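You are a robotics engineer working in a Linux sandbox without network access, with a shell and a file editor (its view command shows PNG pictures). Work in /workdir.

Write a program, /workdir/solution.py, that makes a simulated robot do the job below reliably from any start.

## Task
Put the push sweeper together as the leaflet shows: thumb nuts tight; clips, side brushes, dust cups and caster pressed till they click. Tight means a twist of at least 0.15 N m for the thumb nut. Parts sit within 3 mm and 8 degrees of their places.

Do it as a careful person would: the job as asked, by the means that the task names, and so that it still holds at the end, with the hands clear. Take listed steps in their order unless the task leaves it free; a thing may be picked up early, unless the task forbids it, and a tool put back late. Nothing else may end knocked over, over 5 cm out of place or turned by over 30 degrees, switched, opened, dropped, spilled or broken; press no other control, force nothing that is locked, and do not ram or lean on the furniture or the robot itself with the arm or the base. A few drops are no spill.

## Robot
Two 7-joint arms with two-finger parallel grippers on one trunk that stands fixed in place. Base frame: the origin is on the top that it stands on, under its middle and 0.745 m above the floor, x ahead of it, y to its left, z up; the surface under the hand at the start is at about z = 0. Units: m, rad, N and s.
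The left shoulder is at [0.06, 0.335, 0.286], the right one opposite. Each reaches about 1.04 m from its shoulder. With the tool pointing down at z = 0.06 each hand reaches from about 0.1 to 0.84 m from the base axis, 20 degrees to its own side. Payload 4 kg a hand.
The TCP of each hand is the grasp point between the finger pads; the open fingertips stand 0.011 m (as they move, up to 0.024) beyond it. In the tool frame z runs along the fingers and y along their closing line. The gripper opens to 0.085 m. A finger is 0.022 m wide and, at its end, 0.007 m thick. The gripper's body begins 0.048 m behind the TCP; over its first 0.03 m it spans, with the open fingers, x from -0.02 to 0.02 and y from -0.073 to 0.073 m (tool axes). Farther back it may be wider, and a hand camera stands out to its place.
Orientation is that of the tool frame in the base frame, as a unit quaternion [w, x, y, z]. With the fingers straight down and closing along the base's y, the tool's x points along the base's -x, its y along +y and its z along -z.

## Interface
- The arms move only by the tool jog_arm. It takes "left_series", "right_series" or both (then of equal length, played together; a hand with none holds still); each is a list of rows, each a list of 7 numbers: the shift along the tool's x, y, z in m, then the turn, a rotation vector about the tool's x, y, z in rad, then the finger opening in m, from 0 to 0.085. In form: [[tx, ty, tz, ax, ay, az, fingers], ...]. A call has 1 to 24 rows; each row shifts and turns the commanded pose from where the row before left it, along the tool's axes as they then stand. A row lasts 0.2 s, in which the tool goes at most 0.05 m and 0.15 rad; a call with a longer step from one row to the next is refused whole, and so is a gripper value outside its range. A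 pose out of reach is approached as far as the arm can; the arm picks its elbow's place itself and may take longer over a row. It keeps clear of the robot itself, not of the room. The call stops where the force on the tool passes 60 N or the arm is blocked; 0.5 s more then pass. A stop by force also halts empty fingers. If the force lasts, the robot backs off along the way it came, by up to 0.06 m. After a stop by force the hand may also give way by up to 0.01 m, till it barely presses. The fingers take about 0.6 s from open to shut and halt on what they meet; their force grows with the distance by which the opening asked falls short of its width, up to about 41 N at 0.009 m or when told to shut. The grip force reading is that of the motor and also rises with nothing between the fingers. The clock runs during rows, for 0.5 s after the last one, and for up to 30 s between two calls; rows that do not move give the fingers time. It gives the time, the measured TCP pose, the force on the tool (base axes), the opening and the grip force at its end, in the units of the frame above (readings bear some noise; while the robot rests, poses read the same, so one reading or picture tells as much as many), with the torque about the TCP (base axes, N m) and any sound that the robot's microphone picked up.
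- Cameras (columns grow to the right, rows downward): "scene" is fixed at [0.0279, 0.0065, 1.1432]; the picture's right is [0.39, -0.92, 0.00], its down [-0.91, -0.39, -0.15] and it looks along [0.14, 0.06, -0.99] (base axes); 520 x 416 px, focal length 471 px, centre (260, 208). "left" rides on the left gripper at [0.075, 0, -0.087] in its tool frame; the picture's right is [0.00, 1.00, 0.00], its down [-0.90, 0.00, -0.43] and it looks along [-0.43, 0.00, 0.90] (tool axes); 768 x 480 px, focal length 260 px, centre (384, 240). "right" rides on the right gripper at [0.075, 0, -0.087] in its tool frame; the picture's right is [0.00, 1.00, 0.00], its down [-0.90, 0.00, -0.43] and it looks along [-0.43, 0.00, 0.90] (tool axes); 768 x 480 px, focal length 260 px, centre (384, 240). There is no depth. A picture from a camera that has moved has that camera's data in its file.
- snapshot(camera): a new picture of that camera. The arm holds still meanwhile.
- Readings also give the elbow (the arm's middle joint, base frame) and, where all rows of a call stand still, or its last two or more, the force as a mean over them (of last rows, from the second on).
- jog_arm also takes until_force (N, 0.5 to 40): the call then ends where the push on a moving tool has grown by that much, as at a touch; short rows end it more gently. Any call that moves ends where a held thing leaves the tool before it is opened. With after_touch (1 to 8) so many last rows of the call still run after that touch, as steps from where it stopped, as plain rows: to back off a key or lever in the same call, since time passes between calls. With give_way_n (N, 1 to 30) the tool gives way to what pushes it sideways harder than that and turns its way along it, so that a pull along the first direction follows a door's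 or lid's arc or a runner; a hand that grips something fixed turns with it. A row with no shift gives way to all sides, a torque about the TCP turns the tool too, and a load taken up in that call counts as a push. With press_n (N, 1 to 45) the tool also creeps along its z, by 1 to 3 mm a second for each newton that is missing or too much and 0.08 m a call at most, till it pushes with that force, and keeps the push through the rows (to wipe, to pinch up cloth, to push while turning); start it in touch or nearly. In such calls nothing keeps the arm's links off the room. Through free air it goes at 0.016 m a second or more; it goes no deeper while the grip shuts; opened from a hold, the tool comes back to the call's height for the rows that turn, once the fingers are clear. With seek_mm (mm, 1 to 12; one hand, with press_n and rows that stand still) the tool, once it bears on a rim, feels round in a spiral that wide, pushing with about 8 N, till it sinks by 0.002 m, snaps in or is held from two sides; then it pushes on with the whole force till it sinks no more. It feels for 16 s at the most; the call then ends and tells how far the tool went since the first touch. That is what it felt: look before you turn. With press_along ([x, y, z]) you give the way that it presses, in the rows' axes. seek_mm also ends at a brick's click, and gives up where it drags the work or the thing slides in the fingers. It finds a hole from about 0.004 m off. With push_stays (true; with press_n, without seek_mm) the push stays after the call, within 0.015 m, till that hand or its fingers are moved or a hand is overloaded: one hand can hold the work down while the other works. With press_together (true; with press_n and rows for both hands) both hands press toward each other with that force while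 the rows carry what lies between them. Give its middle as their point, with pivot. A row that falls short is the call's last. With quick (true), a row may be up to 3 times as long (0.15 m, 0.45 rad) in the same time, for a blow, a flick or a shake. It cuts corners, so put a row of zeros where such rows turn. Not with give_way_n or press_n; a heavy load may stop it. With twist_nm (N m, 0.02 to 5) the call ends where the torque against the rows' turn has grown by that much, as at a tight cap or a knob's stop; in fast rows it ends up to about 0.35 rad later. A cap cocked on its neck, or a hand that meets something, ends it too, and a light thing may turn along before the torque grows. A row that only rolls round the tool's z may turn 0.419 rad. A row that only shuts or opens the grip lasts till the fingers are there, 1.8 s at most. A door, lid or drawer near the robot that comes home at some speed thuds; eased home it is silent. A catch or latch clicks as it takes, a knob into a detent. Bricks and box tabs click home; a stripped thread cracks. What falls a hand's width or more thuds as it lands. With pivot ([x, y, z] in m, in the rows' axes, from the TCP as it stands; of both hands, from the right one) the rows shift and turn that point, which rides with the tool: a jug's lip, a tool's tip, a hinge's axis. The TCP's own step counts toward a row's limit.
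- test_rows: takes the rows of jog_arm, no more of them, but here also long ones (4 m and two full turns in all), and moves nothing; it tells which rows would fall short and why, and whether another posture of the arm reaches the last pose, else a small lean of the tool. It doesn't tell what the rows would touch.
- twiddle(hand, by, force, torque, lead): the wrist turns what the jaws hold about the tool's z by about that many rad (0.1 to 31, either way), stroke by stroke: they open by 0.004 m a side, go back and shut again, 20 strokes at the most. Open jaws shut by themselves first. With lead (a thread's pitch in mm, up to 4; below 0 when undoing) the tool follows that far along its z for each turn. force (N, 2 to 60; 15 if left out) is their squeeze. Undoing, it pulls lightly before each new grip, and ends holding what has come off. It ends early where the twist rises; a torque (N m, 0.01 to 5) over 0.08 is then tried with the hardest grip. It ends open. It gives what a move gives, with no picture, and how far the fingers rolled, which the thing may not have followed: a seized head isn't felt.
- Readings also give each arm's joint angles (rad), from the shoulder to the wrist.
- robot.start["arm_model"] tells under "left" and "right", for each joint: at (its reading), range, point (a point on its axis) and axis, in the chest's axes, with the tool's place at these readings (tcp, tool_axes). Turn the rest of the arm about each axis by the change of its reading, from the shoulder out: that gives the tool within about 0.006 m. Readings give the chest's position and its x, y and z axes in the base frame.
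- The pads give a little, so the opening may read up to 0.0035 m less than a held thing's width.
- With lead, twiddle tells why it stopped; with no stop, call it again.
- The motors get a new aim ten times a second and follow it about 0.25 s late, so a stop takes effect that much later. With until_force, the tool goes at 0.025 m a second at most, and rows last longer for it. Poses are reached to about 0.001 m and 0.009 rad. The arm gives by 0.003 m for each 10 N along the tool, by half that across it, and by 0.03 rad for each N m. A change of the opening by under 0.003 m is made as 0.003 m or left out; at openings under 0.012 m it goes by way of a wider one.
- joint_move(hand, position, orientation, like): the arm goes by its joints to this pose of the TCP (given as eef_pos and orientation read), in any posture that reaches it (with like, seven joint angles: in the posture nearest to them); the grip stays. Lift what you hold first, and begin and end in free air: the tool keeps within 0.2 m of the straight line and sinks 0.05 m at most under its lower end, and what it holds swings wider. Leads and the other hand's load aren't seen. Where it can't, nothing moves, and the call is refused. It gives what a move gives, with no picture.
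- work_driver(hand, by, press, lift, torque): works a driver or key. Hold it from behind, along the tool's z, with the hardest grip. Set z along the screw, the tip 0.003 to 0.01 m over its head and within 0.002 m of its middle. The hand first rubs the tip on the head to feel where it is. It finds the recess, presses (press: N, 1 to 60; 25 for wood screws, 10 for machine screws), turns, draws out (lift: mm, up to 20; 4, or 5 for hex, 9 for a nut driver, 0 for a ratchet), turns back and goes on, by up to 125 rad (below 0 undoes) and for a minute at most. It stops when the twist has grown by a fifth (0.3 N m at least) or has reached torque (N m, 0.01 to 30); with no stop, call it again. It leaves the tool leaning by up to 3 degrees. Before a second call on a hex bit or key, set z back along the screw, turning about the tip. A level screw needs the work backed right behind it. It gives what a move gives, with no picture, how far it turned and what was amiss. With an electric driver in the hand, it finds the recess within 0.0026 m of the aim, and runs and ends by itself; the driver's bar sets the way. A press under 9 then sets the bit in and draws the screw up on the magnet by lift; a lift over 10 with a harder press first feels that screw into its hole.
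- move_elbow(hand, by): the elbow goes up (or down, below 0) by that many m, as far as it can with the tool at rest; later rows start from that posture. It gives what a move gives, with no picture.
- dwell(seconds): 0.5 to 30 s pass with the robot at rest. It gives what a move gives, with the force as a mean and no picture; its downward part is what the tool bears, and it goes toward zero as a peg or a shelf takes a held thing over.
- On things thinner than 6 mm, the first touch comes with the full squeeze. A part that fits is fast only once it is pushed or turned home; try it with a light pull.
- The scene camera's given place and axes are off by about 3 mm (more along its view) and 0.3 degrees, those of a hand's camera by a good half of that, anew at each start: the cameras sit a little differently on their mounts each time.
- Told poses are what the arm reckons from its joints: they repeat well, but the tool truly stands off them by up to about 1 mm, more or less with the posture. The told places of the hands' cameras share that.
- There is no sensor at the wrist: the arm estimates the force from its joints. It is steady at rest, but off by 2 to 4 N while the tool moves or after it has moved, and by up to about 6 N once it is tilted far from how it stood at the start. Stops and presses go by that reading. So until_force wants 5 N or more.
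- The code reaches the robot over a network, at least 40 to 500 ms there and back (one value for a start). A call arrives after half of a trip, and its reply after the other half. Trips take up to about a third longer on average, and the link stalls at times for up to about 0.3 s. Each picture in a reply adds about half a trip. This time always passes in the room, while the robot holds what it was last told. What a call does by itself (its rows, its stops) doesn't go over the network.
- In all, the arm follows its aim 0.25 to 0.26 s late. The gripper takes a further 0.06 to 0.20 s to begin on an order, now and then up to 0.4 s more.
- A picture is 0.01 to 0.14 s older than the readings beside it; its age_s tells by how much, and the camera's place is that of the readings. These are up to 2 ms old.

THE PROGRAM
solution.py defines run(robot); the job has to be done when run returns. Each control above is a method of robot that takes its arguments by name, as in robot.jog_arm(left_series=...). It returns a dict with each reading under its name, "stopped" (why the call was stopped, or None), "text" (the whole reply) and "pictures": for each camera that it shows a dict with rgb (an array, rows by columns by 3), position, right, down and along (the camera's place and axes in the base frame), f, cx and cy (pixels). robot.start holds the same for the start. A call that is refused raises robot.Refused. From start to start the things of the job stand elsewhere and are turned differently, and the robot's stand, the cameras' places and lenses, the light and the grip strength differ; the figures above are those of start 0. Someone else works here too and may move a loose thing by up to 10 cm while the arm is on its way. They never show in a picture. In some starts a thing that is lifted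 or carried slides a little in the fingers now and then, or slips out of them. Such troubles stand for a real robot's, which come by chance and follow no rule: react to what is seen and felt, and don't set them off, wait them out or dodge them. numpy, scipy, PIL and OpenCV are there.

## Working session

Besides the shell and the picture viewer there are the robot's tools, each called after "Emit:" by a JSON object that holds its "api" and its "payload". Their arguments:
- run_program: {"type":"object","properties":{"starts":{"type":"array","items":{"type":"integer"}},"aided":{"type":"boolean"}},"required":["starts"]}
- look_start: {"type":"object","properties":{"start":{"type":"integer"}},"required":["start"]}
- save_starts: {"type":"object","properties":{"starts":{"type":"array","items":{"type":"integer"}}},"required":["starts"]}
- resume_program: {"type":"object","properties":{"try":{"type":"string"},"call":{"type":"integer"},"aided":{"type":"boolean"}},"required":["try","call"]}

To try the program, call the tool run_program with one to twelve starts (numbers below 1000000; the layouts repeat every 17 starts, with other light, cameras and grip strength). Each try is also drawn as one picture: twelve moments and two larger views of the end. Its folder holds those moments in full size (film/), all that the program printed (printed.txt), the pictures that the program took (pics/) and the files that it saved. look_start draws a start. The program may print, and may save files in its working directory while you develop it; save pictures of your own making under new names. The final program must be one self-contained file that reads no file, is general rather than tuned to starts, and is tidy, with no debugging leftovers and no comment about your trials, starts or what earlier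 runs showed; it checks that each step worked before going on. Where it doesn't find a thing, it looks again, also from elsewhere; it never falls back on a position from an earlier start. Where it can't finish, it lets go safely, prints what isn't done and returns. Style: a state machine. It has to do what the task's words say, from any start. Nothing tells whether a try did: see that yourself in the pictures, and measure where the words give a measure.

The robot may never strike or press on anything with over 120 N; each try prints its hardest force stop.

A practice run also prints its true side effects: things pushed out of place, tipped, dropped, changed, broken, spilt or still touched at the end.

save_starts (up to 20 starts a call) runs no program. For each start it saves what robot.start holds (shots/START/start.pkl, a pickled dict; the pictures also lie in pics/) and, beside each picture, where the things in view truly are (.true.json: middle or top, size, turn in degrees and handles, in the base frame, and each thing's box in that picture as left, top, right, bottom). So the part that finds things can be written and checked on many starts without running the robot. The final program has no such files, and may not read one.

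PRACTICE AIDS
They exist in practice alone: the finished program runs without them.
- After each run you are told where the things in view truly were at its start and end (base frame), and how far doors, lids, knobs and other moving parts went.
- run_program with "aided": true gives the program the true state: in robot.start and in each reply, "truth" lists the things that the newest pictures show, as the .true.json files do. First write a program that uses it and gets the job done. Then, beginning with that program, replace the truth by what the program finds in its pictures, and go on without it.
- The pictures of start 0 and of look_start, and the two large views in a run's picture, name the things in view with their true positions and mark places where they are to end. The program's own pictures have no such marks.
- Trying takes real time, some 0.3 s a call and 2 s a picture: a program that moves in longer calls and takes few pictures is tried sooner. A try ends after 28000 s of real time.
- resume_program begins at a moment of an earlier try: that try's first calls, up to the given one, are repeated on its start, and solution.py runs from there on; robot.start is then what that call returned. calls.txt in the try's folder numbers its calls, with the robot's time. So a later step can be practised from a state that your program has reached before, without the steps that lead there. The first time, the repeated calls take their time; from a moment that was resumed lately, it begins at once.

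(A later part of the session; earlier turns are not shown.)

```bash
cd /workdir && cat src/d_robot.py src/e_views.py
```

```text
# ---------------------------------------------------------------- the robot's body

FULL_OPEN = 0.085
CAMERA = pose((0.075, 0, -0.0874), turn(EY * -0.4445) @ turn(EZ * math.pi / 2))
FOCAL, PICTURE_SIZE = 260.0, np.array([768, 480])
POLE = Thing(Shape([rod(50, 0, 90, sides=12), box(-110, 70, -34, 34, 86, 122),
                    prism(circle(22, sides=8), 100, 700, top=circle(22, -145, sides=8)),
                    box(-220, 20, -110, 110, 700, 950)]), np.eye(4))
HAND_BULK = Shape([box(-22, 22, -76, 76, -105, 26), box(-60, 100, -55, 55, -190, -80)])


def tip_reach(opening):
    """How far the fingertips stand beyond the TCP; they swing on links 57.5 mm long."""
    return math.sqrt(0.0575 ** 2 - (opening / 2 - 0.0057) ** 2) - 0.033


@lru_cache(maxsize=None)
def hand_shape(opening_mm):
    """The gripper as its camera sees it, in the tool's frame."""
    half, tip = opening_mm / 2, tip_reach(opening_mm * MM) / MM
    links = np.float32([(half + 1, tip - 38), (half + 15, tip - 37), (half + 32, tip - 46),
                        (70, -80), (70, -105), (5, -105), (5, -75)])
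    solids = [box(-17, 17, -32, 32, -105, -54), rod(39, -160, -100, sides=12)]
    for s in (1, -1):
        solids += [box(-11, 11, s * half, s * (half + 7.5), tip - 38, tip),
                   box(-9, 9, s * (half + 7), s * (half + 13), tip - 45, tip - 6.5),
                   prism(cv2.convexHull(links)[:, 0] * (s, 1), -19.5, 19.5, 0)]
    return Shape(solids)


@lru_cache(maxsize=None)
def hand_beads(opening_mm):
    """Balls (x, y, z, radius) that fill the gripper, in the tool's frame."""
    half, tip = opening_mm / 2, tip_reach(opening_mm * MM) / MM
    finger = [(x, half + y, tip - 0.5, 0.5) for x in (-10.5, -3.5, 3.5, 10.5) for y in (0.5, 7)]
    finger += [(x, half + 3.75, tip - z, 3.75) for x in (-7.5, 0, 7.5) for z in (4, 11, 18, 26)]
    finger += [(x, half + y, tip - z, r) for x in (-4.5, 4.5) for y, z, r in ((9, 10, 4), (11, 20, 7))]
    finger += [(0, half + 14, tip - 33, 12), (0, half + 17, tip - 48, 18), (0, 50, -62, 22), (0, 50, -88, 22)]
    body = [(0, 0, -72, 20), (0, 0, -95, 30), (0, 0, -122, 42), (-42, 0, -103, 28), (79, 10, -99, 23), (79, -10, -99, 23),
            (52, 22, -152, 36), (52, -22, -152, 36)]
    return np.vstack([finger, np.multiply(finger, (1, -1, 1, 1)), body]) * MM


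@lru_cache(maxsize=None)
def link_shape(length_mm, radius_mm):
    return Shape([rod(radius_mm, -0.8 * radius_mm, length_mm + 0.8 * radius_mm, sides=10)])


def link(start, end, radius_mm):
    return Thing(link_shape(round(norm(end - start) / 0.01) * 10, radius_mm), pose(start, aligning(EZ, end - start)))


class Chain:
    """One arm's kinematics, from the model that the robot gives."""

    # the joints between which balls are strung, the share of the way for each ball, their radius
    LIMBS = ((1, 3, (0.3, 0.47, 0.65, 0.82, 1), 0.066), (3, 5, (0.2, 0.4, 0.6, 0.8), 0.056),
             (5, 6, (0, 0.4, 0.75), 0.05))
    UPPER_BEADS, LIMB_BEADS = 5, 12

    def __init__(self, start, side):
        model, chest = start["arm_model"][side], np.array(start["chest position"])
        self.zero, self.limits = np.array(model["at"]), np.array(model["range"])
        self.points, self.axes = np.array(model["point"]) + chest, unit(np.array(model["axis"]))
        self.tool = pose(model["tcp"] + chest, Rotation.from_matrix(np.transpose(model["tool_axes"])).as_matrix())
        points, tools = self.forward(np.zeros((1, 7)))
        self.shoulder = np.r_[points[0, 0, :2], points[0, 1, 2]]
        self.upper, self.fore, self.hand = np.diff([*points[0, [1, 3, 5], 2], tools[0, 2, 3]])
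        turned = [self.forward(np.eye(7)[[k]] * 0.1)[1][0] @ inverse(tools[0]) for k in range(7)]
        self.senses = np.sign([turn_of(frame).sum() for frame in turned])

    def forward(self, postures):
        """The joints' places and the tool's frame for each row of joint angles."""
        axes, place = np.eye(3)[None], np.zeros((len(postures), 3))
        points = []
        for point, axis, angles in zip(self.points, self.axes, (postures - self.zero).T):
            points.append(axes @ point + place)
            axes = axes @ Rotation.from_rotvec(angles[:, None] * axis).as_matrix()
            place = points[-1] - axes @ point
        frames = np.tile(np.eye(4), (len(postures), 1, 1))
        frames[:, :3, :3], frames[:, :3, 3] = axes, place
        return np.stack(points, 1), frames @ self.tool

    def solve(self, tools):
        """Joint angles with the elbow straight up, and how far (rad) they are inside the joints' ranges."""
        wrist = tools[:, :3, 3] - self.hand * tools[:, :3, 2] - self.shoulder
        out, heading = norm(wrist[:, :2]), np.arctan2(wrist[:, 1], wrist[:, 0])
        bend = (out ** 2 + wrist[:, 2] ** 2 - self.upper ** 2 - self.fore ** 2) / (2 * self.upper * self.fore)
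        elbow = np.arccos(np.clip(bend, -1, 1))
        lift = np.arctan2(out, wrist[:, 2]) - np.arctan2(self.fore * np.sin(elbow),
                                                         self.upper + self.fore * np.cos(elbow))
        forearm = Rotation.from_euler("ZY", np.c_[heading, lift + elbow]).as_matrix()
        rest = forearm.transpose(0, 2, 1) @ tools[:, :3, :3] @ turn(EZ * math.pi)
        sign = np.where(rest[:, 0, 2] < 0, -1, 1)
        postures = np.c_[heading, lift, 0 * lift, elbow, np.arctan2(sign * rest[:, 1, 2], sign * rest[:, 0, 2]),
                         sign * np.arccos(np.clip(rest[:, 2, 2], -1, 1)),
                         np.arctan2(sign * rest[:, 2, 1], -sign * rest[:, 2, 0])] * self.senses
        slack = np.minimum(postures - self.limits[:, 0], self.limits[:, 1] - postures)
        slack[:, 3] = np.minimum(slack[:, 3], elbow - 0.25)
        slack[:, 6] -= 0.1
        return postures, np.minimum(slack.min(1), 3 * (out - 0.12))

    def beads(self, postures, opening):
        """The centres (posture, ball, xyz) and the radii of balls that fill the arm and its hand."""
        points, tools = self.forward(postures)
        hand = hand_beads(round(opening / MM))
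        centres = [points[:, [a]] + (points[:, [b]] - points[:, [a]]) * np.reshape(shares, (1, -1, 1))
                   for a, b, shares, _ in self.LIMBS]
        centres.append(hand[:, :3] @ tools[:, :3, :3].transpose(0, 2, 1) + tools[:, None, :3, 3])
        radii = [radius for _, _, shares, radius in self.LIMBS for _ in shares]
        return np.concatenate(centres, 1), np.r_[radii, hand[:, 3]]

    def column(self):
        return link(self.shoulder * (1, 1, 0), self.shoulder, 52)

    def raised_arm(self):
        return link(self.shoulder, self.shoulder + EZ * self.upper, 85)

    def limbs(self, posture):
        points = self.forward(posture[None])[0][0]
        return [link(points[1], points[3], 68), link(points[3], points[5], 60), link(points[5], points[6], 50)]


# ---------------------------------------------------------------- pictures, and fitting shapes to them

SWEEP_REACH = 30


class Viewpoint:
    """A hand camera's place, with the things that block its sight."""

    def __init__(self, frame, blockers):
        self.frame, self.blockers = frame, blockers
        self.focal, self.middle = FOCAL, PICTURE_SIZE / 2 - 0.5

    @property
    def eye(self):
        return self.frame[:3, 3]

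    def project(self, points):
        local = apply(inverse(self.frame), points)
        return local[..., :2] / np.maximum(local[..., 2:], 0.01) * self.focal + self.middle

    def on_level(self, pixels, level):
        """Where the rays through these pixels meet a level plane."""
        rays = np.insert((pixels - self.middle) / self.focal, 2, 1, -1) @ self.frame[:3, :3].T
        return self.eye + rays * (level - self.eye[2]) / np.minimum(rays[..., 2:], -0.05)

    def shows(self, points, others=(), grow=1.5 * MM):
        pixels = self.project(points)
        ahead = (points - self.eye) @ self.frame[:3, 2] > 0.02
        result = ahead & ((pixels > 3) & (pixels < PICTURE_SIZE - 4)).all(1)
        for things, margin in ((self.blockers, grow), (others, -0.1 * MM)):
            for thing in things:
                result[result] = ~thing.hides(self.eye, points[result], margin)
        return result


class View(Viewpoint):
    """A picture, with its colours taken relative to the grey of the table."""

    def __init__(self, picture, mount, blockers):
        axes = Rotation.from_matrix(np.c_[picture["right"], picture["down"], picture["along"]]).as_matrix()
        self.told = pose(picture["position"], axes)
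        super().__init__(self.told @ mount, blockers)
        self.focal, self.middle = picture["f"], np.array([picture["cx"], picture["cy"]]) - 0.5
        image = cv2.GaussianBlur(picture["rgb"].astype(np.float32), (0, 0), 0.6)
        self.image = image / self.grey_of(image)
        soft = np.log(cv2.GaussianBlur(self.image, (0, 0), 1) + 0.15)
        self.tint = soft[..., [0, 2]] - soft[..., [1]]
        self.light = 0.4 + 0.6 * cv2.GaussianBlur(self.image.mean(2), (0, 0), 6)
        self.grain = np.median(norm(np.diff(self.image[:240], axis=1)))
        self.edge_maps = None

    @staticmethod
    def grey_of(image):
        pixels = cv2.resize(image, None, fx=0.125, fy=0.125, interpolation=cv2.INTER_AREA).reshape(-1, 3) + 1
        pixels = pixels[pixels.sum(1) > 0.5 * np.percentile(pixels.sum(1), 80)]
        grey = np.ones(3, np.float32)
        for spread in (0.35, 0.2, 0.12):
            tint = np.ptp(np.log(pixels / grey), axis=1)
            grey = np.median(pixels[tint <= max(spread, np.percentile(tint, 10))], 0)
        return grey

    def sample(self, layer, pixels):
        column, row = np.clip(np.round(pixels), 0, PICTURE_SIZE - 1).astype(int).T
        return layer[row.T, column.T]

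    def strength(self, slope, light):
        """0 for a change of colour that may be grain, up to 1 for a clear edge."""
        return np.clip((slope - 1.2 * self.grain) / (0.11 * light), 0, 1)

    def edges_across(self, pixels, normals, reach):
        """Steps along each pixel's normal, and at each step: the strength of an edge there and its finer offset."""
        steps = np.arange(-reach - 1, reach + 1.01, 0.5)
        profile = 0
        for aside in (-1, 0, 1):
            line = (pixels + aside * normals[:, ::-1] * (1, -1))[:, None] + normals[:, None] * steps[:, None]
            profile = profile + cv2.remap(self.image, line.astype(np.float32), None, cv2.INTER_LINEAR,
                                          borderMode=cv2.BORDER_REPLICATE) / 3
        slope = norm(profile[:, 2:] - profile[:, :-2])
        strength = self.strength(slope, self.sample(self.light, pixels)[:, None])[:, 1:-1]
        before, here, after = slope[:, :-2], slope[:, 1:-1], slope[:, 2:]
        finer = np.clip(0.25 * (before - after) / np.minimum(before - 2 * here + after, -1e-6), -0.5, 0.5)
        return steps[2:-2], strength * ((here > before) & (here >= after)), finer

    def nearest_edges(self, pixels, normals, reach):
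        """How far along its normal each pixel has to go to an edge, and that edge's strength."""
        steps, strength, finer = self.edges_across(pixels, normals, reach)
        best = np.arange(len(pixels)), np.argmax(strength * np.exp(-1.4 * (steps / reach) ** 2), 1)
        return steps[best[1]] + finer[best], strength[best]

    def edges_facing(self):
        """Maps of the edges' strength, one for each of eight directions of their normal."""
        if self.edge_maps is None:
            right, down = (cv2.Sobel(self.image, -1, *order, scale=1 / 8) for order in ((1, 0), (0, 1)))
            slopes = [norm(right * math.cos(a) + down * math.sin(a)) for a in np.arange(8) * math.pi / 8]
            maps = [self.strength(slopes[k] - slopes[k - 4], 2 * self.light) for k in range(8)]
            self.edge_maps = np.array([np.pad(cv2.GaussianBlur(np.float32(m), (0, 0), 0.7), SWEEP_REACH) for m in maps])
        return self.edge_maps


class Outline:
    """The points on a thing's edges that a view shows."""

    def __init__(self, view, thing, others=(), most=2500):
        self.view, shape = view, thing.shape
        facing = shape.in_sight(apply(inverse(thing.frame), view.eye))
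        facing = facing[::1 + len(facing) // most]
        chosen = facing[view.shows(apply(thing.frame, shape.points[facing]), others)]
        self.share = len(chosen) / max(len(facing), 1)
        self.points, self.steps = shape.points[chosen], shape.tangents[chosen] * shape.lengths[chosen, None]
        self.bias = 0

    def __len__(self):
        return len(self.points)

    def drawn(self, frame):
        """Pixels, normals and the lengths of edge (px) that they stand for."""
        pixels = self.view.project(apply(frame, self.points))
        along = (self.view.project(apply(frame, self.points + 0.1 * self.steps)) - pixels) * 10
        normals = unit(along)[:, ::-1] * (1, -1)
        return pixels + normals * self.bias, normals, np.minimum(norm(along), 4)

    def anchor(self, frame):
        """Pins the outline to the clear edges of its view, so that later views tell only what has changed."""
        gaps, strength = self.view.nearest_edges(*self.drawn(frame)[:2], 2)
        clear = strength > 0.4
        self.points, self.steps, self.bias = self.points[clear], self.steps[clear], gaps[clear, None]

    def rates(self, frame, normals, about):
        """How fast the points move along their normals (px), for shifts and for turns about a point."""
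        points = apply(frame, self.points)
        local = apply(inverse(self.view.frame), points)
        pull = np.c_[normals, -np.sum(normals * local[:, :2], 1) / local[:, 2]] * self.view.focal / local[:, 2:]
        pull = pull @ self.view.frame[:3, :3].T
        return np.c_[pull, np.cross(points - about, pull)]

    def misfit(self, frame, reach, about):
        """Gaps to the picture's edges (px), their weights and their rates."""
        pixels, normals, lengths = self.drawn(frame)
        gaps, strength = self.view.nearest_edges(pixels, normals, reach)
        return gaps, strength * lengths / 3, self.rates(frame, normals, about)

    def search(self, thing, spans, axes=np.eye(3)):
        """Tries a whole grid of small shifts and turns, within spans along and about these axes."""
        if len(self) < 8:
            return thing.frame
        basis = np.kron(np.eye(2), axes)
        pixels, normals, lengths = self.drawn(thing.frame)
        rates = self.rates(thing.frame, normals, thing.centre) @ basis
        counts = np.minimum(np.round(spans * np.sqrt(np.mean(rates ** 2, 0)) / 0.7), 10).astype(int)
        moves = np.stack(np.meshgrid(*[np.arange(-n, n + 1) / max(n, 1) for n in counts]), -1).reshape(-1, 6)
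        some = slice(None, None, 1 + len(self) // 500)
        offsets = np.float32(rates[some] * spans) @ np.float32(moves.T)
        reach = int(min(np.abs(offsets).max(), 40)) + 2
        strength = np.float32(self.view.edges_across(pixels[some], normals[some], reach)[1])
        strength = cv2.GaussianBlur(strength, (9, 1), 1.8)
        steps = np.clip(np.round(2 * (offsets + reach)).astype(np.int32), 0, 4 * reach)
        scores = lengths[some] @ np.take_along_axis(strength, steps, 1) * (1 - 0.04 * np.sum(moves ** 2, 1))
        return nudged(thing.frame, basis @ (moves[scores.argmax()] * spans), thing.centre)

    def fit(self, thing, free, axes=np.eye(3), reaches=(4, 3, 2, 2)):
        """Moves the thing onto the picture's edges, within a leeway along and about these axes."""
        frame, about = thing.frame, thing.centre
        basis, moved = np.kron(np.eye(2), axes), np.zeros(6)
        for reach in reaches if len(self) >= 8 else ():
            gaps, weights, rates = self.misfit(frame, reach, about)
            moved = moved + robust_step(gaps, weights, rates @ basis, free ** -2, moved, 0.3 * reach)
            frame = nudged(thing.frame, basis @ moved, about)
        return frame

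    def agreement(self, frame):
        """The share of the outline that lies on edges of the picture."""
        if len(self) < 8:
            return 0.0
        pixels, normals, lengths = self.drawn(frame)
        gaps, strength = self.view.nearest_edges(pixels, normals, 2)
        return float(lengths @ (strength * np.exp(-0.5 * (gaps / 0.8) ** 2)) / lengths.sum())


def robust_step(gaps, weights, rates, stiffness, so_far, scale):
    """The step that closes the gaps, disregarding odd ones, against springs that pull back to the first guess."""
    step = np.zeros(rates.shape[1])
    for _ in range(5):
        trust = weights / (1 + ((gaps - rates @ step) / scale) ** 2) ** 2
        step = np.linalg.solve(rates.T @ (rates * trust[:, None]) + np.diag(stiffness),
                               rates.T @ (trust * gaps) - stiffness * so_far)
    return step


def leeway(shifts_mm, turns_deg):
    return np.r_[np.multiply(shifts_mm, MM), np.multiply(turns_deg, DEG)] + 1e-7


ON_TABLE = leeway((20, 20, 0), (0, 0, 20))
UNCALIBRATED = leeway((20, 20, 4), (0.6, 0.6, 20))


def fit(view, thing, free=ON_TABLE, axes=np.eye(3), others=()):
    """A thing's frame, fitted to the picture, and how well it agrees with it."""
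    outline = Outline(view, thing, others)
    frame = outline.fit(thing, free, axes)
    return frame, outline.agreement(frame)


def refit(view, thing, spans, free, axes=np.eye(3), others=()):
    """Like fit, for a thing that may be off by as much as the spans."""
    outline = Outline(view, thing, others)
    starts = thing, thing.at(outline.search(thing, spans, axes))
    frames = [outline.fit(start, free, axes, (3, 2, 2, 2)) for start in starts]
    return max(((frame, outline.agreement(frame)) for frame in frames), key=lambda result: result[1])


def sweep(view, thing, yaws, reach, others=()):
    """Turns a thing on the table and slides it over the picture by up to reach px; gives its best frame."""
    maps, centre = view.edges_facing(), thing.centre
    span = np.arange(-reach, reach + 1, 1 + reach // 10)
    shifts = np.stack(np.meshgrid(span, span), -1).reshape(-1, 2)
    strides = np.array([1, maps.shape[2]])
    best, best_frame, outline, outline_yaw = -1, thing.frame, None, math.inf
    for yaw in yaws:
        frame = nudged(thing.frame, np.r_[0, 0, 0, 0, 0, yaw], centre)
        if abs(yaw - outline_yaw) > 20 * DEG:
            outline, outline_yaw = Outline(view, thing.at(frame), others, 300), yaw
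        if len(outline) < 8:
            continue
        pixels, normals, lengths = outline.drawn(frame)
        facing = np.round(np.arctan2(normals[:, 1], normals[:, 0]) * 8 / math.pi).astype(int) % 8
        spots = (np.clip(np.round(pixels).astype(int), 0, PICTURE_SIZE - 1) + SWEEP_REACH) @ strides + facing * maps[0].size
        scores = np.float32(lengths / lengths.sum()) @ maps.take(spots[:, None] + shifts @ strides)
        if scores.max() > best:
            best = scores.max()
            best_frame = shifted(frame, view.on_level(view.project(centre) + shifts[scores.argmax()], centre[2]) - centre)
    return best_frame


def calibrate(views, shell, mount):
    """Finds a camera's seat on its hand, from views of the shell that are turned differently."""
    about = shell.centre
    matrix = np.diag(np.r_[leeway((20, 20, 0.3), (0.15, 0.15, 10)), leeway((3, 3, 3), (0.4, 0.4, 0.4))] ** -2)
    vector, agreements = np.zeros(12), []
    for view in views:
        guess = sweep(view, shell, np.arange(-2, 2.1) * DEG, 9)
        frame, agreement = max((fit(view, shell.at(shifted(guess, (view.eye - about) * share)), UNCALIBRATED)
                                for share in (-0.015, 0, 0.015)), key=lambda result: result[1])
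        gaps, weights, rates = Outline(view, shell.at(frame)).misfit(frame, 2, about)
        weights = weights / (1 + (gaps / 0.6) ** 2) ** 2 * (agreement > 0.35)
        gaps = gaps + rates @ np.r_[shell.at(frame).centre - about, turn_of(frame @ inverse(shell.frame))]
        about_eye, axes = rates[:, 3:] + np.cross(about - view.eye, rates[:, :3]), view.frame[:3, :3]
        rates = np.c_[rates, -rates[:, :3] @ axes, -about_eye @ axes]
        matrix, vector = matrix + rates.T @ (rates * weights[:, None]), vector + rates.T @ (weights * gaps)
    step = np.linalg.solve(matrix, vector)
    frame, mount = nudged(shell.frame, step[:6], about), mount @ nudged(np.eye(4), step[6:], np.zeros(3))
    for view in views:
        view.frame = view.told @ mount
        agreements.append(Outline(view, shell.at(frame)).agreement(frame))
    return mount, flat_pose(*frame[:2, 3], yaw_of(frame)), min(agreements)


# ---------------------------------------------------------------- finding the shell and the leaflet

def table_grid(step):
    return np.mgrid[-0.4:0.9:step, -0.95:0.95:step, 0:1].reshape(3, -1).T, np.mgrid[-0.4:0.9:step, -0.95:0.95:step].shape[1:]


def find_shell(views):
    """The shell's frame and its agreement, from the teal that the views show on the table."""
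    step = 0.006
    cells, size = table_grid(step)
    cells[:, 2] = 0.012
    votes = np.zeros(len(cells), np.float32)
    for view in views:
        shown = np.flatnonzero(view.shows(cells))
        red, blue = view.sample(view.tint, view.project(cells[shown])).T
        votes[shown] += np.where((red < -0.25) & (blue > red + 0.15) & (blue < 0.15), 1, -1)
    votes = np.sign(votes).reshape(size)
    around = np.mgrid[-33:34, -33:34].reshape(2, -1).T * step
    best = -math.inf
    for yaw in np.arange(0, 180, 4) * DEG:
        beyond = (np.abs(around @ turn(EZ * yaw)[:2, :2]) - (0.095, 0.137)).max(1).reshape(67, 67)
        scores = cv2.filter2D(votes, -1, np.float32((beyond < 0) * 2.0 - (beyond < 0.025)))
        if scores.max() > best:
            best, guess = scores.max(), flat_pose(*cells[scores.argmax(), :2], yaw)
    view = max(views, key=lambda v: v.shows(apply(guess, SHELL.points[::20])).sum())
    trials = [sweep(view, Thing(SHELL, guess @ spun(EZ * flip)), np.arange(-6, 7, 1.5) * DEG, 9) for flip in (0, math.pi)]
    return max((fit(view, Thing(SHELL, frame)) for frame in trials), key=lambda result: result[1])


def find_leaflet(views, shell):
    """The leaflet's frame and how well its drawings are seen there; it stands somewhere beyond the shell."""
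    inked = [(s + ds, y + dy, 0) for s, y in LEAFLET_DRAWINGS for ds in (-8, 8) for dy in (-16, 0, 16)]
    blank = [(s, y, 0) for s in (9, 97, 169, 262, 290) for y in range(-200, 201, 40)]
    blank += [(s, y, 0) for s in (45, 133, 218) for y in (-250, -210, 210, 250)]
    spots = apply(LEAFLET_FACE, np.array(inked + blank) * MM)
    worth = np.r_[np.ones(len(inked)), np.full(len(blank), -len(inked) / len(blank))]
    colours = []
    for view in views:
        colourful = np.clip((norm(view.tint) - 0.1) / 0.1, 0, 1)
        pixels = np.mgrid[0:PICTURE_SIZE[1]:4, 0:PICTURE_SIZE[0]:4].reshape(2, -1)[::-1].T
        rays = np.insert((pixels - view.middle) / view.focal, 2, 1, 1)
        clear = view.shows(apply(view.frame, 0.25 * rays)).reshape(PICTURE_SIZE[::-1] // 4)
        clear = cv2.resize(clear.astype(np.float32), tuple(PICTURE_SIZE))
        colours.append((cv2.GaussianBlur(colourful, (0, 0), 2) - 0.4) * clear)

    def scores(places, yaw):
        points = places[:, None] + spots @ turn(EZ * yaw).T
        return sum(view.sample(colour, view.project(points)) for view, colour in zip(views, colours)) @ worth

    heading = math.atan2(*shell[1::-1, 3]) if shell[:2, 0] @ shell[:2, 3] < 0 else yaw_of(shell)
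    frame = flat_pose(*shell[:2, 3], heading) @ pose((0.27, 0, 0))
    for (depth, width, sway), step in (((0.15, 0.3, 36), 0.015), ((0.02, 0.02, 6), 0.004)):
        places = apply(frame, np.mgrid[-depth:depth:step, -width:width:step, 0:1].reshape(3, -1).T)
        yaws = yaw_of(frame) + np.linspace(-sway, sway, 13) * DEG
        table = np.array([scores(places, yaw) for yaw in yaws])
        k, j = np.unravel_index(table.argmax(), table.shape)
        frame = flat_pose(*places[j, :2], yaws[k])
    return frame, table.max() / len(inked)
```

```bash
cd /workdir && cat src/f_kinds.py src/g_finder.py src/i_plan.py
```

```text
# ---------------------------------------------------------------- the kinds of part

def both_sides(x, y, z):
    return [pose(np.array([x, side * y, z]) * MM) for side in (1, -1)]


def in_the_middle(x, z):
    return [pose(np.array([x, 0, z]) * MM)]


def spins_about(axis, degrees):
    return np.array([spun(axis * angle * DEG) for angle in degrees])


ROUND = spins_about(EZ, range(0, 360, 15))
END_FOR_END = spins_about(EZ, (0, 180))
ONE_WAY = spins_about(EZ, (0,))
ROLLING = np.vstack([spins_about(EY, range(-50, 51, 10)) @ spin for spin in END_FOR_END])
UPRIGHT, OVERTURNED = (0, 0, -1), (0, 0, 1)
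GEAR_DOWNS = (UPRIGHT, (1, 0, 0.55), OVERTURNED)
TILTS = (0, 10, -10, 20, -20, 30, -30, 45, -45, 60, -60)


def grasps_on(width, level, tilts=TILTS, spots=(0,), yaws=(90,)):
    """The tool's frames in a part's frame: the pads reach down to a level (mm) and close across y, turned by a yaw."""
    frames = []
    for yaw, spot, tilt in itertools.product(yaws, spots, np.multiply(tilts, DEG)):
        aside = np.clip(15 * math.sin(tilt), -10, 10)
        touch = pose(np.array([spot, 0, level + abs(math.sin(tilt)) * (11 - abs(aside))]) * MM, turn(EY * tilt) @ DOWN)
        frames.append(spun(EZ * yaw * DEG) @ touch @ pose((aside * MM, 0, -tip_reach(width * MM))))
    return np.array(frames)


@dataclass(eq=False)
class Kind:
    """How a part looks, how it is held, and where and how it goes into the shell."""
    name: str
    shape: Shape
    places: list                # its frames in the finished shell
    tint: tuple                 # log of red and of blue over green
    shade: tuple                # the range of the log of its brightness over the table's
    period: float               # the turn about its z after which it looks the same
    downs: tuple                # the directions in its frame on which it can rest, the usual one first
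    width: float                # between the pads
    grasps: np.ndarray
    spins: np.ndarray           # the turns of it that make no difference to its place
    entry: float                # how far above its place it first meets the shell
    clicks: bool = False
    perch: float = None         # the height of its frame on the stand that it comes on
    stand: Shape = None
    rests: list = field(init=False)

    def __post_init__(self):
        facets = ConvexHull(self.shape.corners).equations
        self.rests = [pose((0, 0, self.perch))] if self.perch else []
        for down in self.downs:
            *normal, offset = facets[np.argmax(facets[:, :3] @ unit(np.array(down, float)))]
            self.rests.append(pose((0, 0, -offset), aligning(np.array(normal), -EZ)))

    @property
    def likenesses(self):
        """The turns about its z after which it looks the same."""
        return spins_about(EZ, np.arange(0, 359, self.period / DEG or 2))

    @property
    def is_grey(self):
        return norm(np.array(self.tint)) < 0.2


@dataclass(eq=False)
class Part(Thing):
    kind: Kind
    fitted: bool = False
    seen_from: float = math.inf
    score: float = 0.0


SMALL_GEAR = Kind(
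    "small gear", gear_shape(12, 9.8), both_sides(6, 90, 11), (0.01, -0.02), (-0.45, 0.45), 30 * DEG, GEAR_DOWNS,
    14 * MM, grasps_on(14, 10), ROUND, 16 * MM)
MIDDLE_GEAR = Kind(
    "middle gear", gear_shape(14, 11.8), both_sides(28.4, 76, 11), (0.19, -0.7), (-1, 0.3), math.tau / 14, GEAR_DOWNS,
    14 * MM, grasps_on(14, 10), ROUND, 16 * MM)
LARGE_GEAR = Kind(
    "large gear", gear_shape(20, 17.7, 38), both_sides(61.1, 86.5, 11), (-0.24, 0.43), (-1.2, 0.2), 18 * DEG,
    GEAR_DOWNS[:2], 14 * MM, grasps_on(14, 10), ROUND, 16 * MM)
COMB = Kind(
    "comb", comb_shape(), in_the_middle(15.75, 4.2), (-0.35, -0.34), (-1.4, 0), 180 * DEG, (UPRIGHT, (1, 0, 0)),
    10 * MM, grasps_on(10, 6), END_FOR_END, 16 * MM)
ROLLER = Kind(
    "roller", roller_shape(), in_the_middle(-19, 31.1), (0.23, 0.47), (-1, 0.2), 180 * DEG, (UPRIGHT,),
    43 * MM, grasps_on(43, -5, TILTS[:7], (-30, 30)), ROLLING, 9 * MM, perch=0.033,
    stand=Shape([box(-28, 28, -85, 85, 0, 12)]))
WHEEL = Kind(
    "wheel", wheel_shape(), both_sides(-19, 112.25, 31.1), (0.01, 0.03), (-1.8, -0.45), 180 * DEG,
    (UPRIGHT, (0, 1, -0.4)), 14 * MM, grasps_on(14, 9, (0,), yaws=(0,)), ROLLING, 32 * MM,
    perch=0.033, stand=Shape([box(-28, 28, -28, 28, 0, 7)]))
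CLIP = Kind(
    "clip", clip_shape(), both_sides(-19, 85.5, 29), (0.52, -0.48), (-0.9, 0.4), 180 * DEG,
    (UPRIGHT, OVERTURNED, (1, 0, 0), (0, 1, 0)), 26.6 * MM, grasps_on(26.6, 5), END_FOR_END, 8.2 * MM, clicks=True)
COVER = Kind(
    "cover", cover_shape(), in_the_middle(61.1, 31.5), (0.01, -0.01), (0.15, 0.9), 180 * DEG, (UPRIGHT,),
    46 * MM, grasps_on(46, -2, TILTS[:9]), END_FOR_END, 17.5 * MM, perch=0.01,
    stand=Shape([box(-32, 32, -70, 70, 0, 3)]))
NUT = Kind(
    "thumb nut", nut_shape(), both_sides(61.1, 27, 37.5), (0, 0.03), (-1.8, -0.3), 0, (UPRIGHT, (1, 0, 0)),
    25.2 * MM, grasps_on(25.2, 3), ROUND, 8.2 * MM)
BRUSH = Kind(
    "side brush", brush_shape(), both_sides(61.1, 86.5, 39), (0.83, -0.02), (-1.3, 0.2), 120 * DEG,
    (UPRIGHT, OVERTURNED), 27.8 * MM, grasps_on(27.8, 3, spots=(-7, 7)), ROUND, 10 * MM, clicks=True)
CASTER = Kind(
    "caster", caster_shape(), in_the_middle(-69, 30), (0, 0.01), (-0.7, 0.15), 0, ((1, 0, 0), UPRIGHT),
    22 * MM, grasps_on(22, 2), ROUND, 9 * MM, clicks=True)
CUP = Kind(
    "dust cup", cup_shape(), both_sides(-68.9, 64.45, 4.2), (-0.05, 0.06), (-0.7, 0.5), 360 * DEG,
    (UPRIGHT, (1, 0, 0), (-1, 0, 0), OVERTURNED), 40 * MM, grasps_on(40, 26, spots=(-9, 9), yaws=(90, -90)), ONE_WAY,
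    16 * MM, clicks=True)
KINDS = (SMALL_GEAR, MIDDLE_GEAR, LARGE_GEAR, COMB, ROLLER, WHEEL, CLIP, COVER, NUT, BRUSH, CASTER, CUP)


# ---------------------------------------------------------------- finding the parts

def disc(radius):
    return cv2.getStructuringElement(cv2.MORPH_ELLIPSE, (2 * radius + 1,) * 2)


class Finder:
    """Picks the loose parts out of one view: blobs of their colour give guesses, their edges decide."""

    def __init__(self, view, others):
        self.view, self.others = view, others
        pixels = np.mgrid[2:PICTURE_SIZE[1]:4, 2:PICTURE_SIZE[0]:4].reshape(2, -1)[::-1].T
        ground = view.on_level(pixels, 0.005)
        near = norm(ground - view.eye) < min(0.65, 2.4 * view.eye[2])
        clear = (view.shows(ground, others, 3 * MM) & near).reshape(PICTURE_SIZE[::-1] // 4)
        self.clear = cv2.resize(np.uint8(clear), tuple(PICTURE_SIZE), interpolation=cv2.INTER_NEAREST) > 0
        self.free = self.clear.copy()
        bright = cv2.GaussianBlur(view.image.mean(2), (0, 0), 0.7)
        coarse = np.uint8(np.clip(bright[2::4, 2::4] * 110, 1, 255))
        coarse[~clear] = (np.indices(clear.shape).sum(0) % 2 * 255)[~clear]
        table = cv2.medianBlur(coarse, 2 * int(0.02 * view.focal / view.eye[2]) + 1)
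        self.shade = np.log((bright + 0.02) * 110 / np.maximum(cv2.resize(table, tuple(PICTURE_SIZE)), 10))
        detail = cv2.GaussianBlur(self.shade, (0, 0), 0.8) - cv2.GaussianBlur(self.shade, (0, 0), 2.5)
        self.busy = np.abs(detail) > 0.035 + 0.5 * view.grain
        self.colourful, self.hue = norm(view.tint) > 0.19, np.arctan2(view.tint[..., 1], view.tint[..., 0])
        self.paints = {kind: self.paint_of(kind) for kind in KINDS}

    def paint_of(self, kind):
        """The pixels that may belong to such a part."""
        if not kind.is_grey:
            return self.colourful & (np.abs(self.hue - math.atan2(*kind.tint[::-1])) < 16 * DEG)
        if kind is CUP:
            soft = cv2.GaussianBlur(self.view.tint, (0, 0), 1.5)
            return ~self.colourful & (soft[..., 1] - soft[..., 0] > 0.06)
        if kind in (SMALL_GEAR, CASTER):
            return ~self.colourful & (cv2.morphologyEx(np.uint8(self.busy), cv2.MORPH_CLOSE, disc(3)) > 0)
        return ~self.colourful & (self.shade > kind.shade[0]) & (self.shade < kind.shade[1])

    def areas_of(self, thing):
        """A window of the picture round a thing, with the pixels of the whole thing and of its main solid."""
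        outlines = [cv2.convexHull(np.int32(np.round(self.view.project(apply(thing.frame, solid.corners)))))[:, 0]
                    for solid in thing.shape.solids]
        low = np.clip(np.vstack(outlines).min(0) - 9, 0, PICTURE_SIZE - 1)
        high = np.clip(np.vstack(outlines).max(0) + 10, low + 1, PICTURE_SIZE)
        whole, main = np.zeros((2, *(high - low)[::-1]), np.uint8)
        cv2.fillConvexPoly(main, outlines[0] - low, 1)
        for outline in outlines:
            cv2.fillConvexPoly(whole, outline - low, 1)
        return np.s_[low[1]:high[1], low[0]:high[0]], whole, main

    def guesses(self, kind):
        """Such a part, set down on each blob that has about its size."""
        paint = cv2.morphologyEx(np.uint8(self.paints[kind] & self.free), cv2.MORPH_OPEN, disc(1))
        _, _, stats, middles = cv2.connectedComponentsWithStats(paint)
        size = np.sort(np.ptp(kind.shape.solids[0].corners if kind is BRUSH else kind.shape.corners, axis=0))
        found = []
        for area, middle in zip(stats[1:, cv2.CC_STAT_AREA], middles[1:]):
            place = self.view.on_level(middle, apply(kind.rests[0], kind.shape.centre)[2])
            scale = self.view.focal / ((place - self.view.eye) @ self.view.frame[:3, 2])
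            if 0.3 * size[0] * size[2] < area / scale ** 2 < 3.5 * size[1] * size[2]:
                found.append((area / scale ** 2, middle, int(np.clip(0.3 * size[2] * scale, 6, 30))))
        return [guess[1:] for guess in sorted(found, key=lambda guess: -guess[0])[:10]]

    def judged(self, part):
        """The part, fitted to the picture and given a score from 0 to 1."""
        view, kind = self.view, part.kind
        outline = Outline(view, part, self.others, 400)
        frame = outline.fit(part, ON_TABLE, reaches=(3, 2, 2))
        part = replace(part, frame=frame, seen_from=float(norm(part.centre - view.eye)), score=0.0)
        window, whole, main = self.areas_of(part)
        inside = (cv2.erode(main if kind is BRUSH else whole, disc(1)) > 0) & self.clear[window]
        ring = (cv2.dilate(whole, disc(8)) > cv2.dilate(whole, disc(4))) & self.free[window]
        if inside.sum() < 30 or ring.sum() < 30 or outline.share < 0.75:
            return part
        shade, tint = np.median(self.shade[window][inside]), np.median(view.tint[window][inside], 0)
        paint = self.paints[kind][window]
        crowding = (self.busy[window] | paint if kind.is_grey and kind is not CUP else paint)[ring].mean()
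        part.score = outline.agreement(frame) * (1 - max(0, crowding - 0.15) * (0.5 if kind.perch else 1))
        part.score *= np.clip(1 + 4 * min(shade - kind.shade[0], kind.shade[1] - shade), 0, 1)
        if kind.is_grey:
            part.score *= np.clip(2 - norm(tint - kind.tint) / 0.07, 0, 1)
        else:
            part.score *= min(1, paint[inside].mean() / 0.75, norm(tint) / norm(np.array(kind.tint)) / 0.6)
        return part

    def best_at(self, kind, middle, reach):
        """The way in which such a part lies at this pixel, if it does."""
        best = None
        for order, rest in enumerate(kind.rests):
            part = Part(kind.shape, rest, kind)
            part.frame = shifted(rest, self.view.on_level(middle, part.centre[2]) - part.centre)
            period = kind.period if rest[2, 2] > 0.99 else math.tau
            yaws = np.arange(0, period + 1e-3, np.clip(2.5 * MM / kind.shape.radius, 2 * DEG, period / 4 + 1e-2))
            part = self.judged(part.at(sweep(self.view, part, yaws, reach, self.others)))
            part.score *= 0.93 if order else 1
            if best is None or part.score > best.score:
                best = part
            if not 0.2 < best.score < 0.7:
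                break
        return best

    def shows_plainly(self, part):
        """Whether the part could not have been missed, if it still lay there."""
        if norm(part.centre - self.view.eye) > max(0.35, part.seen_from):
            return False
        return self.view.shows(part.corners[::5], self.others).all() and self.view.sample(self.clear, self.view.project(part.centre))

    def parts(self, known=()):
        """All the parts that the view shows; those that are known are tried first where they lay."""
        found = []

        def accept(candidates, least):
            for part in sorted(candidates, key=lambda p: -p.score):
                window, whole, _ = self.areas_of(part)
                if part.score > least and self.free[window][(whole > 0) & self.clear[window]].mean() > 0.5:
                    found.append(part)
                    self.free[window][cv2.dilate(whole, disc(3)) > 0] = False

        accept([self.judged(part) for part in known if self.view.shows(part.centre[None], self.others)[0]], 0.72)
        for kinds in ([k for k in KINDS if not k.is_grey], (COVER, CUP), (WHEEL,), (NUT, SMALL_GEAR, CASTER)):
            accept([self.best_at(kind, *guess) for kind in kinds for guess in self.guesses(kind)], 0.35)
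        return found


# ---------------------------------------------------------------- choosing an arm and a grasp

CARRY_HEIGHT = 0.074
PLAY_ON_TABLE, PLAY_IN_SHELL = 5 * MM, 2 * MM
SECOND_TRIP = 1.0


def rise_of(thing):
    """How far a thing has to be lifted to pass over all the others."""
    return CARRY_HEIGHT - thing.corners[:, 2].min()


def backed_off(tools, rise):
    """The poses from which open fingers come down: straight above, but in the plane of their pads."""
    way = EZ - tools[..., :3, 1] * tools[..., 2:3, 1]
    result = tools.copy()
    result[..., :3, 3] += way * rise / np.maximum(way[..., 2:], 0.5)
    return result


@dataclass(eq=False)
class Plan:
    """One trip of one part."""
    arm: Arm
    part: Part
    grasp: np.ndarray           # the tool in the part's frame
    goal: np.ndarray            # the part's frame at the end, in the shell's frame if it goes to a place
    cost: float
    place: np.ndarray = None


class Planner:
    """Finds the easiest way to bring a part to a place, by way of a spot on the table where that helps."""

    def __init__(self, room, arms):
        self.room, self.arms = room, arms
        self.failures = []

    def shun(self, arm, tool):
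        """Makes poses like this one dearer from now on."""
        self.failures.append((arm, tool))

    def handling(self, arm, part, things, play, weight):
        """The cost of each grasp (row) in each of its turns (column) on a part that lies so."""
        kind = part.kind
        tools = (part.frame @ kind.spins @ kind.grasps[:, None]).reshape(-1, 4, 4)
        lean = np.arccos(np.clip(-tools[:, 2, 2], -1, 1))
        cost = np.where(lean < 70 * DEG, weight * lean ** 2 + tools[:, 2, 1] ** 2, math.inf)
        for tool in [tool for failed, tool in self.failures if failed is arm]:
            near = norm(tools[:, :3, 3] - tool[:3, 3]) < 0.04
            cost += near * (0.3 + 1.5 * (np.sum(tools[:, :3, :3] * tool[:3, :3], (1, 2)) > 2.6))
        for poses in (tools, backed_off(tools, rise_of(part))):
            usable = np.flatnonzero(np.isfinite(cost))
            cost[usable] += arm.strain(poses[usable], kind.width + 2 * play, things)
        return cost.reshape(len(kind.grasps), -1)

    def taking(self, arm, part, things):
        return self.handling(arm, part, things + [part], PLAY_ON_TABLE, 1.5)

    def placing(self, arm, kind, place, things):
        return self.handling(arm, Part(kind.shape, self.room.shell.frame @ place, kind), things, PLAY_IN_SHELL, 5)

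    @staticmethod
    def trip(arm, part, taking, goal, leaving):
        row = np.argmin(taking.min(1) + leaving.min(1))
        first, last = part.kind.spins[taking[row].argmin()], part.kind.spins[leaving[row].argmin()]
        return Plan(arm, part, first @ part.kind.grasps[row], goal @ last @ inverse(first),
                    taking[row].min() + leaving[row].min())

    def best(self, parts, places, may_stage=True):
        """The next trip toward putting one of the parts into one of the places, or None."""
        kind, room = parts[0].kind, self.room
        placings = [(arm, place, self.placing(arm, kind, place, room.obstacles())) for arm in self.arms for place in places]

        def direct(part, takings):
            return min((replace(self.trip(arm, part, takings[arm], place, placing), place=place)
                        for arm, place, placing in placings), key=lambda plan: plan.cost)

        takings = {part: {arm: self.taking(arm, part, room.obstacles(but=part)) for arm in self.arms} for part in parts}
        best = min((direct(part, takings[part]) for part in parts), key=lambda plan: plan.cost)
        part = min(parts, key=lambda p: min(taking.min() for taking in takings[p].values()))
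        at_best = min(t.min() for t in takings[part].values()) + min(p[2].min() for p in placings) + SECOND_TRIP
        for staged in self.stages(part) if may_stage or math.isinf(best.cost) else ():
            if best.cost < at_best + 0.3 or math.isinf(at_best):
                break
            there = {arm: self.taking(arm, staged, room.obstacles(but=part)) for arm in self.arms}
            plan = min((self.trip(arm, part, takings[part][arm], staged.frame, there[arm]) for arm in self.arms),
                       key=lambda plan: plan.cost)
            plan.cost += direct(staged, there).cost + SECOND_TRIP
            best = min(best, plan, key=lambda plan: plan.cost)
        return best if math.isfinite(best.cost) else None

    def stages(self, part):
        """The part, set upright on free spots of the table that both arms reach well."""
        kind, room = part.kind, self.room
        cells = table_grid(0.02)[0]
        hull = ConvexHull(room.on_table).equations
        cells = cells[(cells[:, :2] @ hull[:, :2].T + hull[:, 2]).max(1) < -0.5 * kind.shape.radius]
        things = [t for t in room.clutter() + room.fixtures() if t is not part] + [a.chain.column() for a in self.arms]
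        gaps = np.min([t.distance(cells + EZ * 0.005, 0.2) for t in things], 0) - kind.shape.radius
        reaches = np.abs([norm((cells - arm.chain.shoulder)[:, :2]) - 0.43 for arm in self.arms])
        costs = np.where(gaps > 0.012, reaches.max(0) + 0.5 * reaches.min(0) + 4 * np.maximum(0.04 - gaps, 0), math.inf)
        rest = next(rest for rest in kind.rests if rest[2, 2] > 0.99 and rest[2, 3] != kind.perch)
        for _ in range(6):
            if np.isfinite(costs).any():
                cell = cells[costs.argmin()]
                costs[norm(cells - cell) < 0.08] = math.inf
                for yaw in (0,) if kind.spins is ROUND else np.arange(0, 360, 45) * DEG:
                    staged = Part(kind.shape, flat_pose(*cell[:2], yaw) @ rest, kind)
                    yield staged
```

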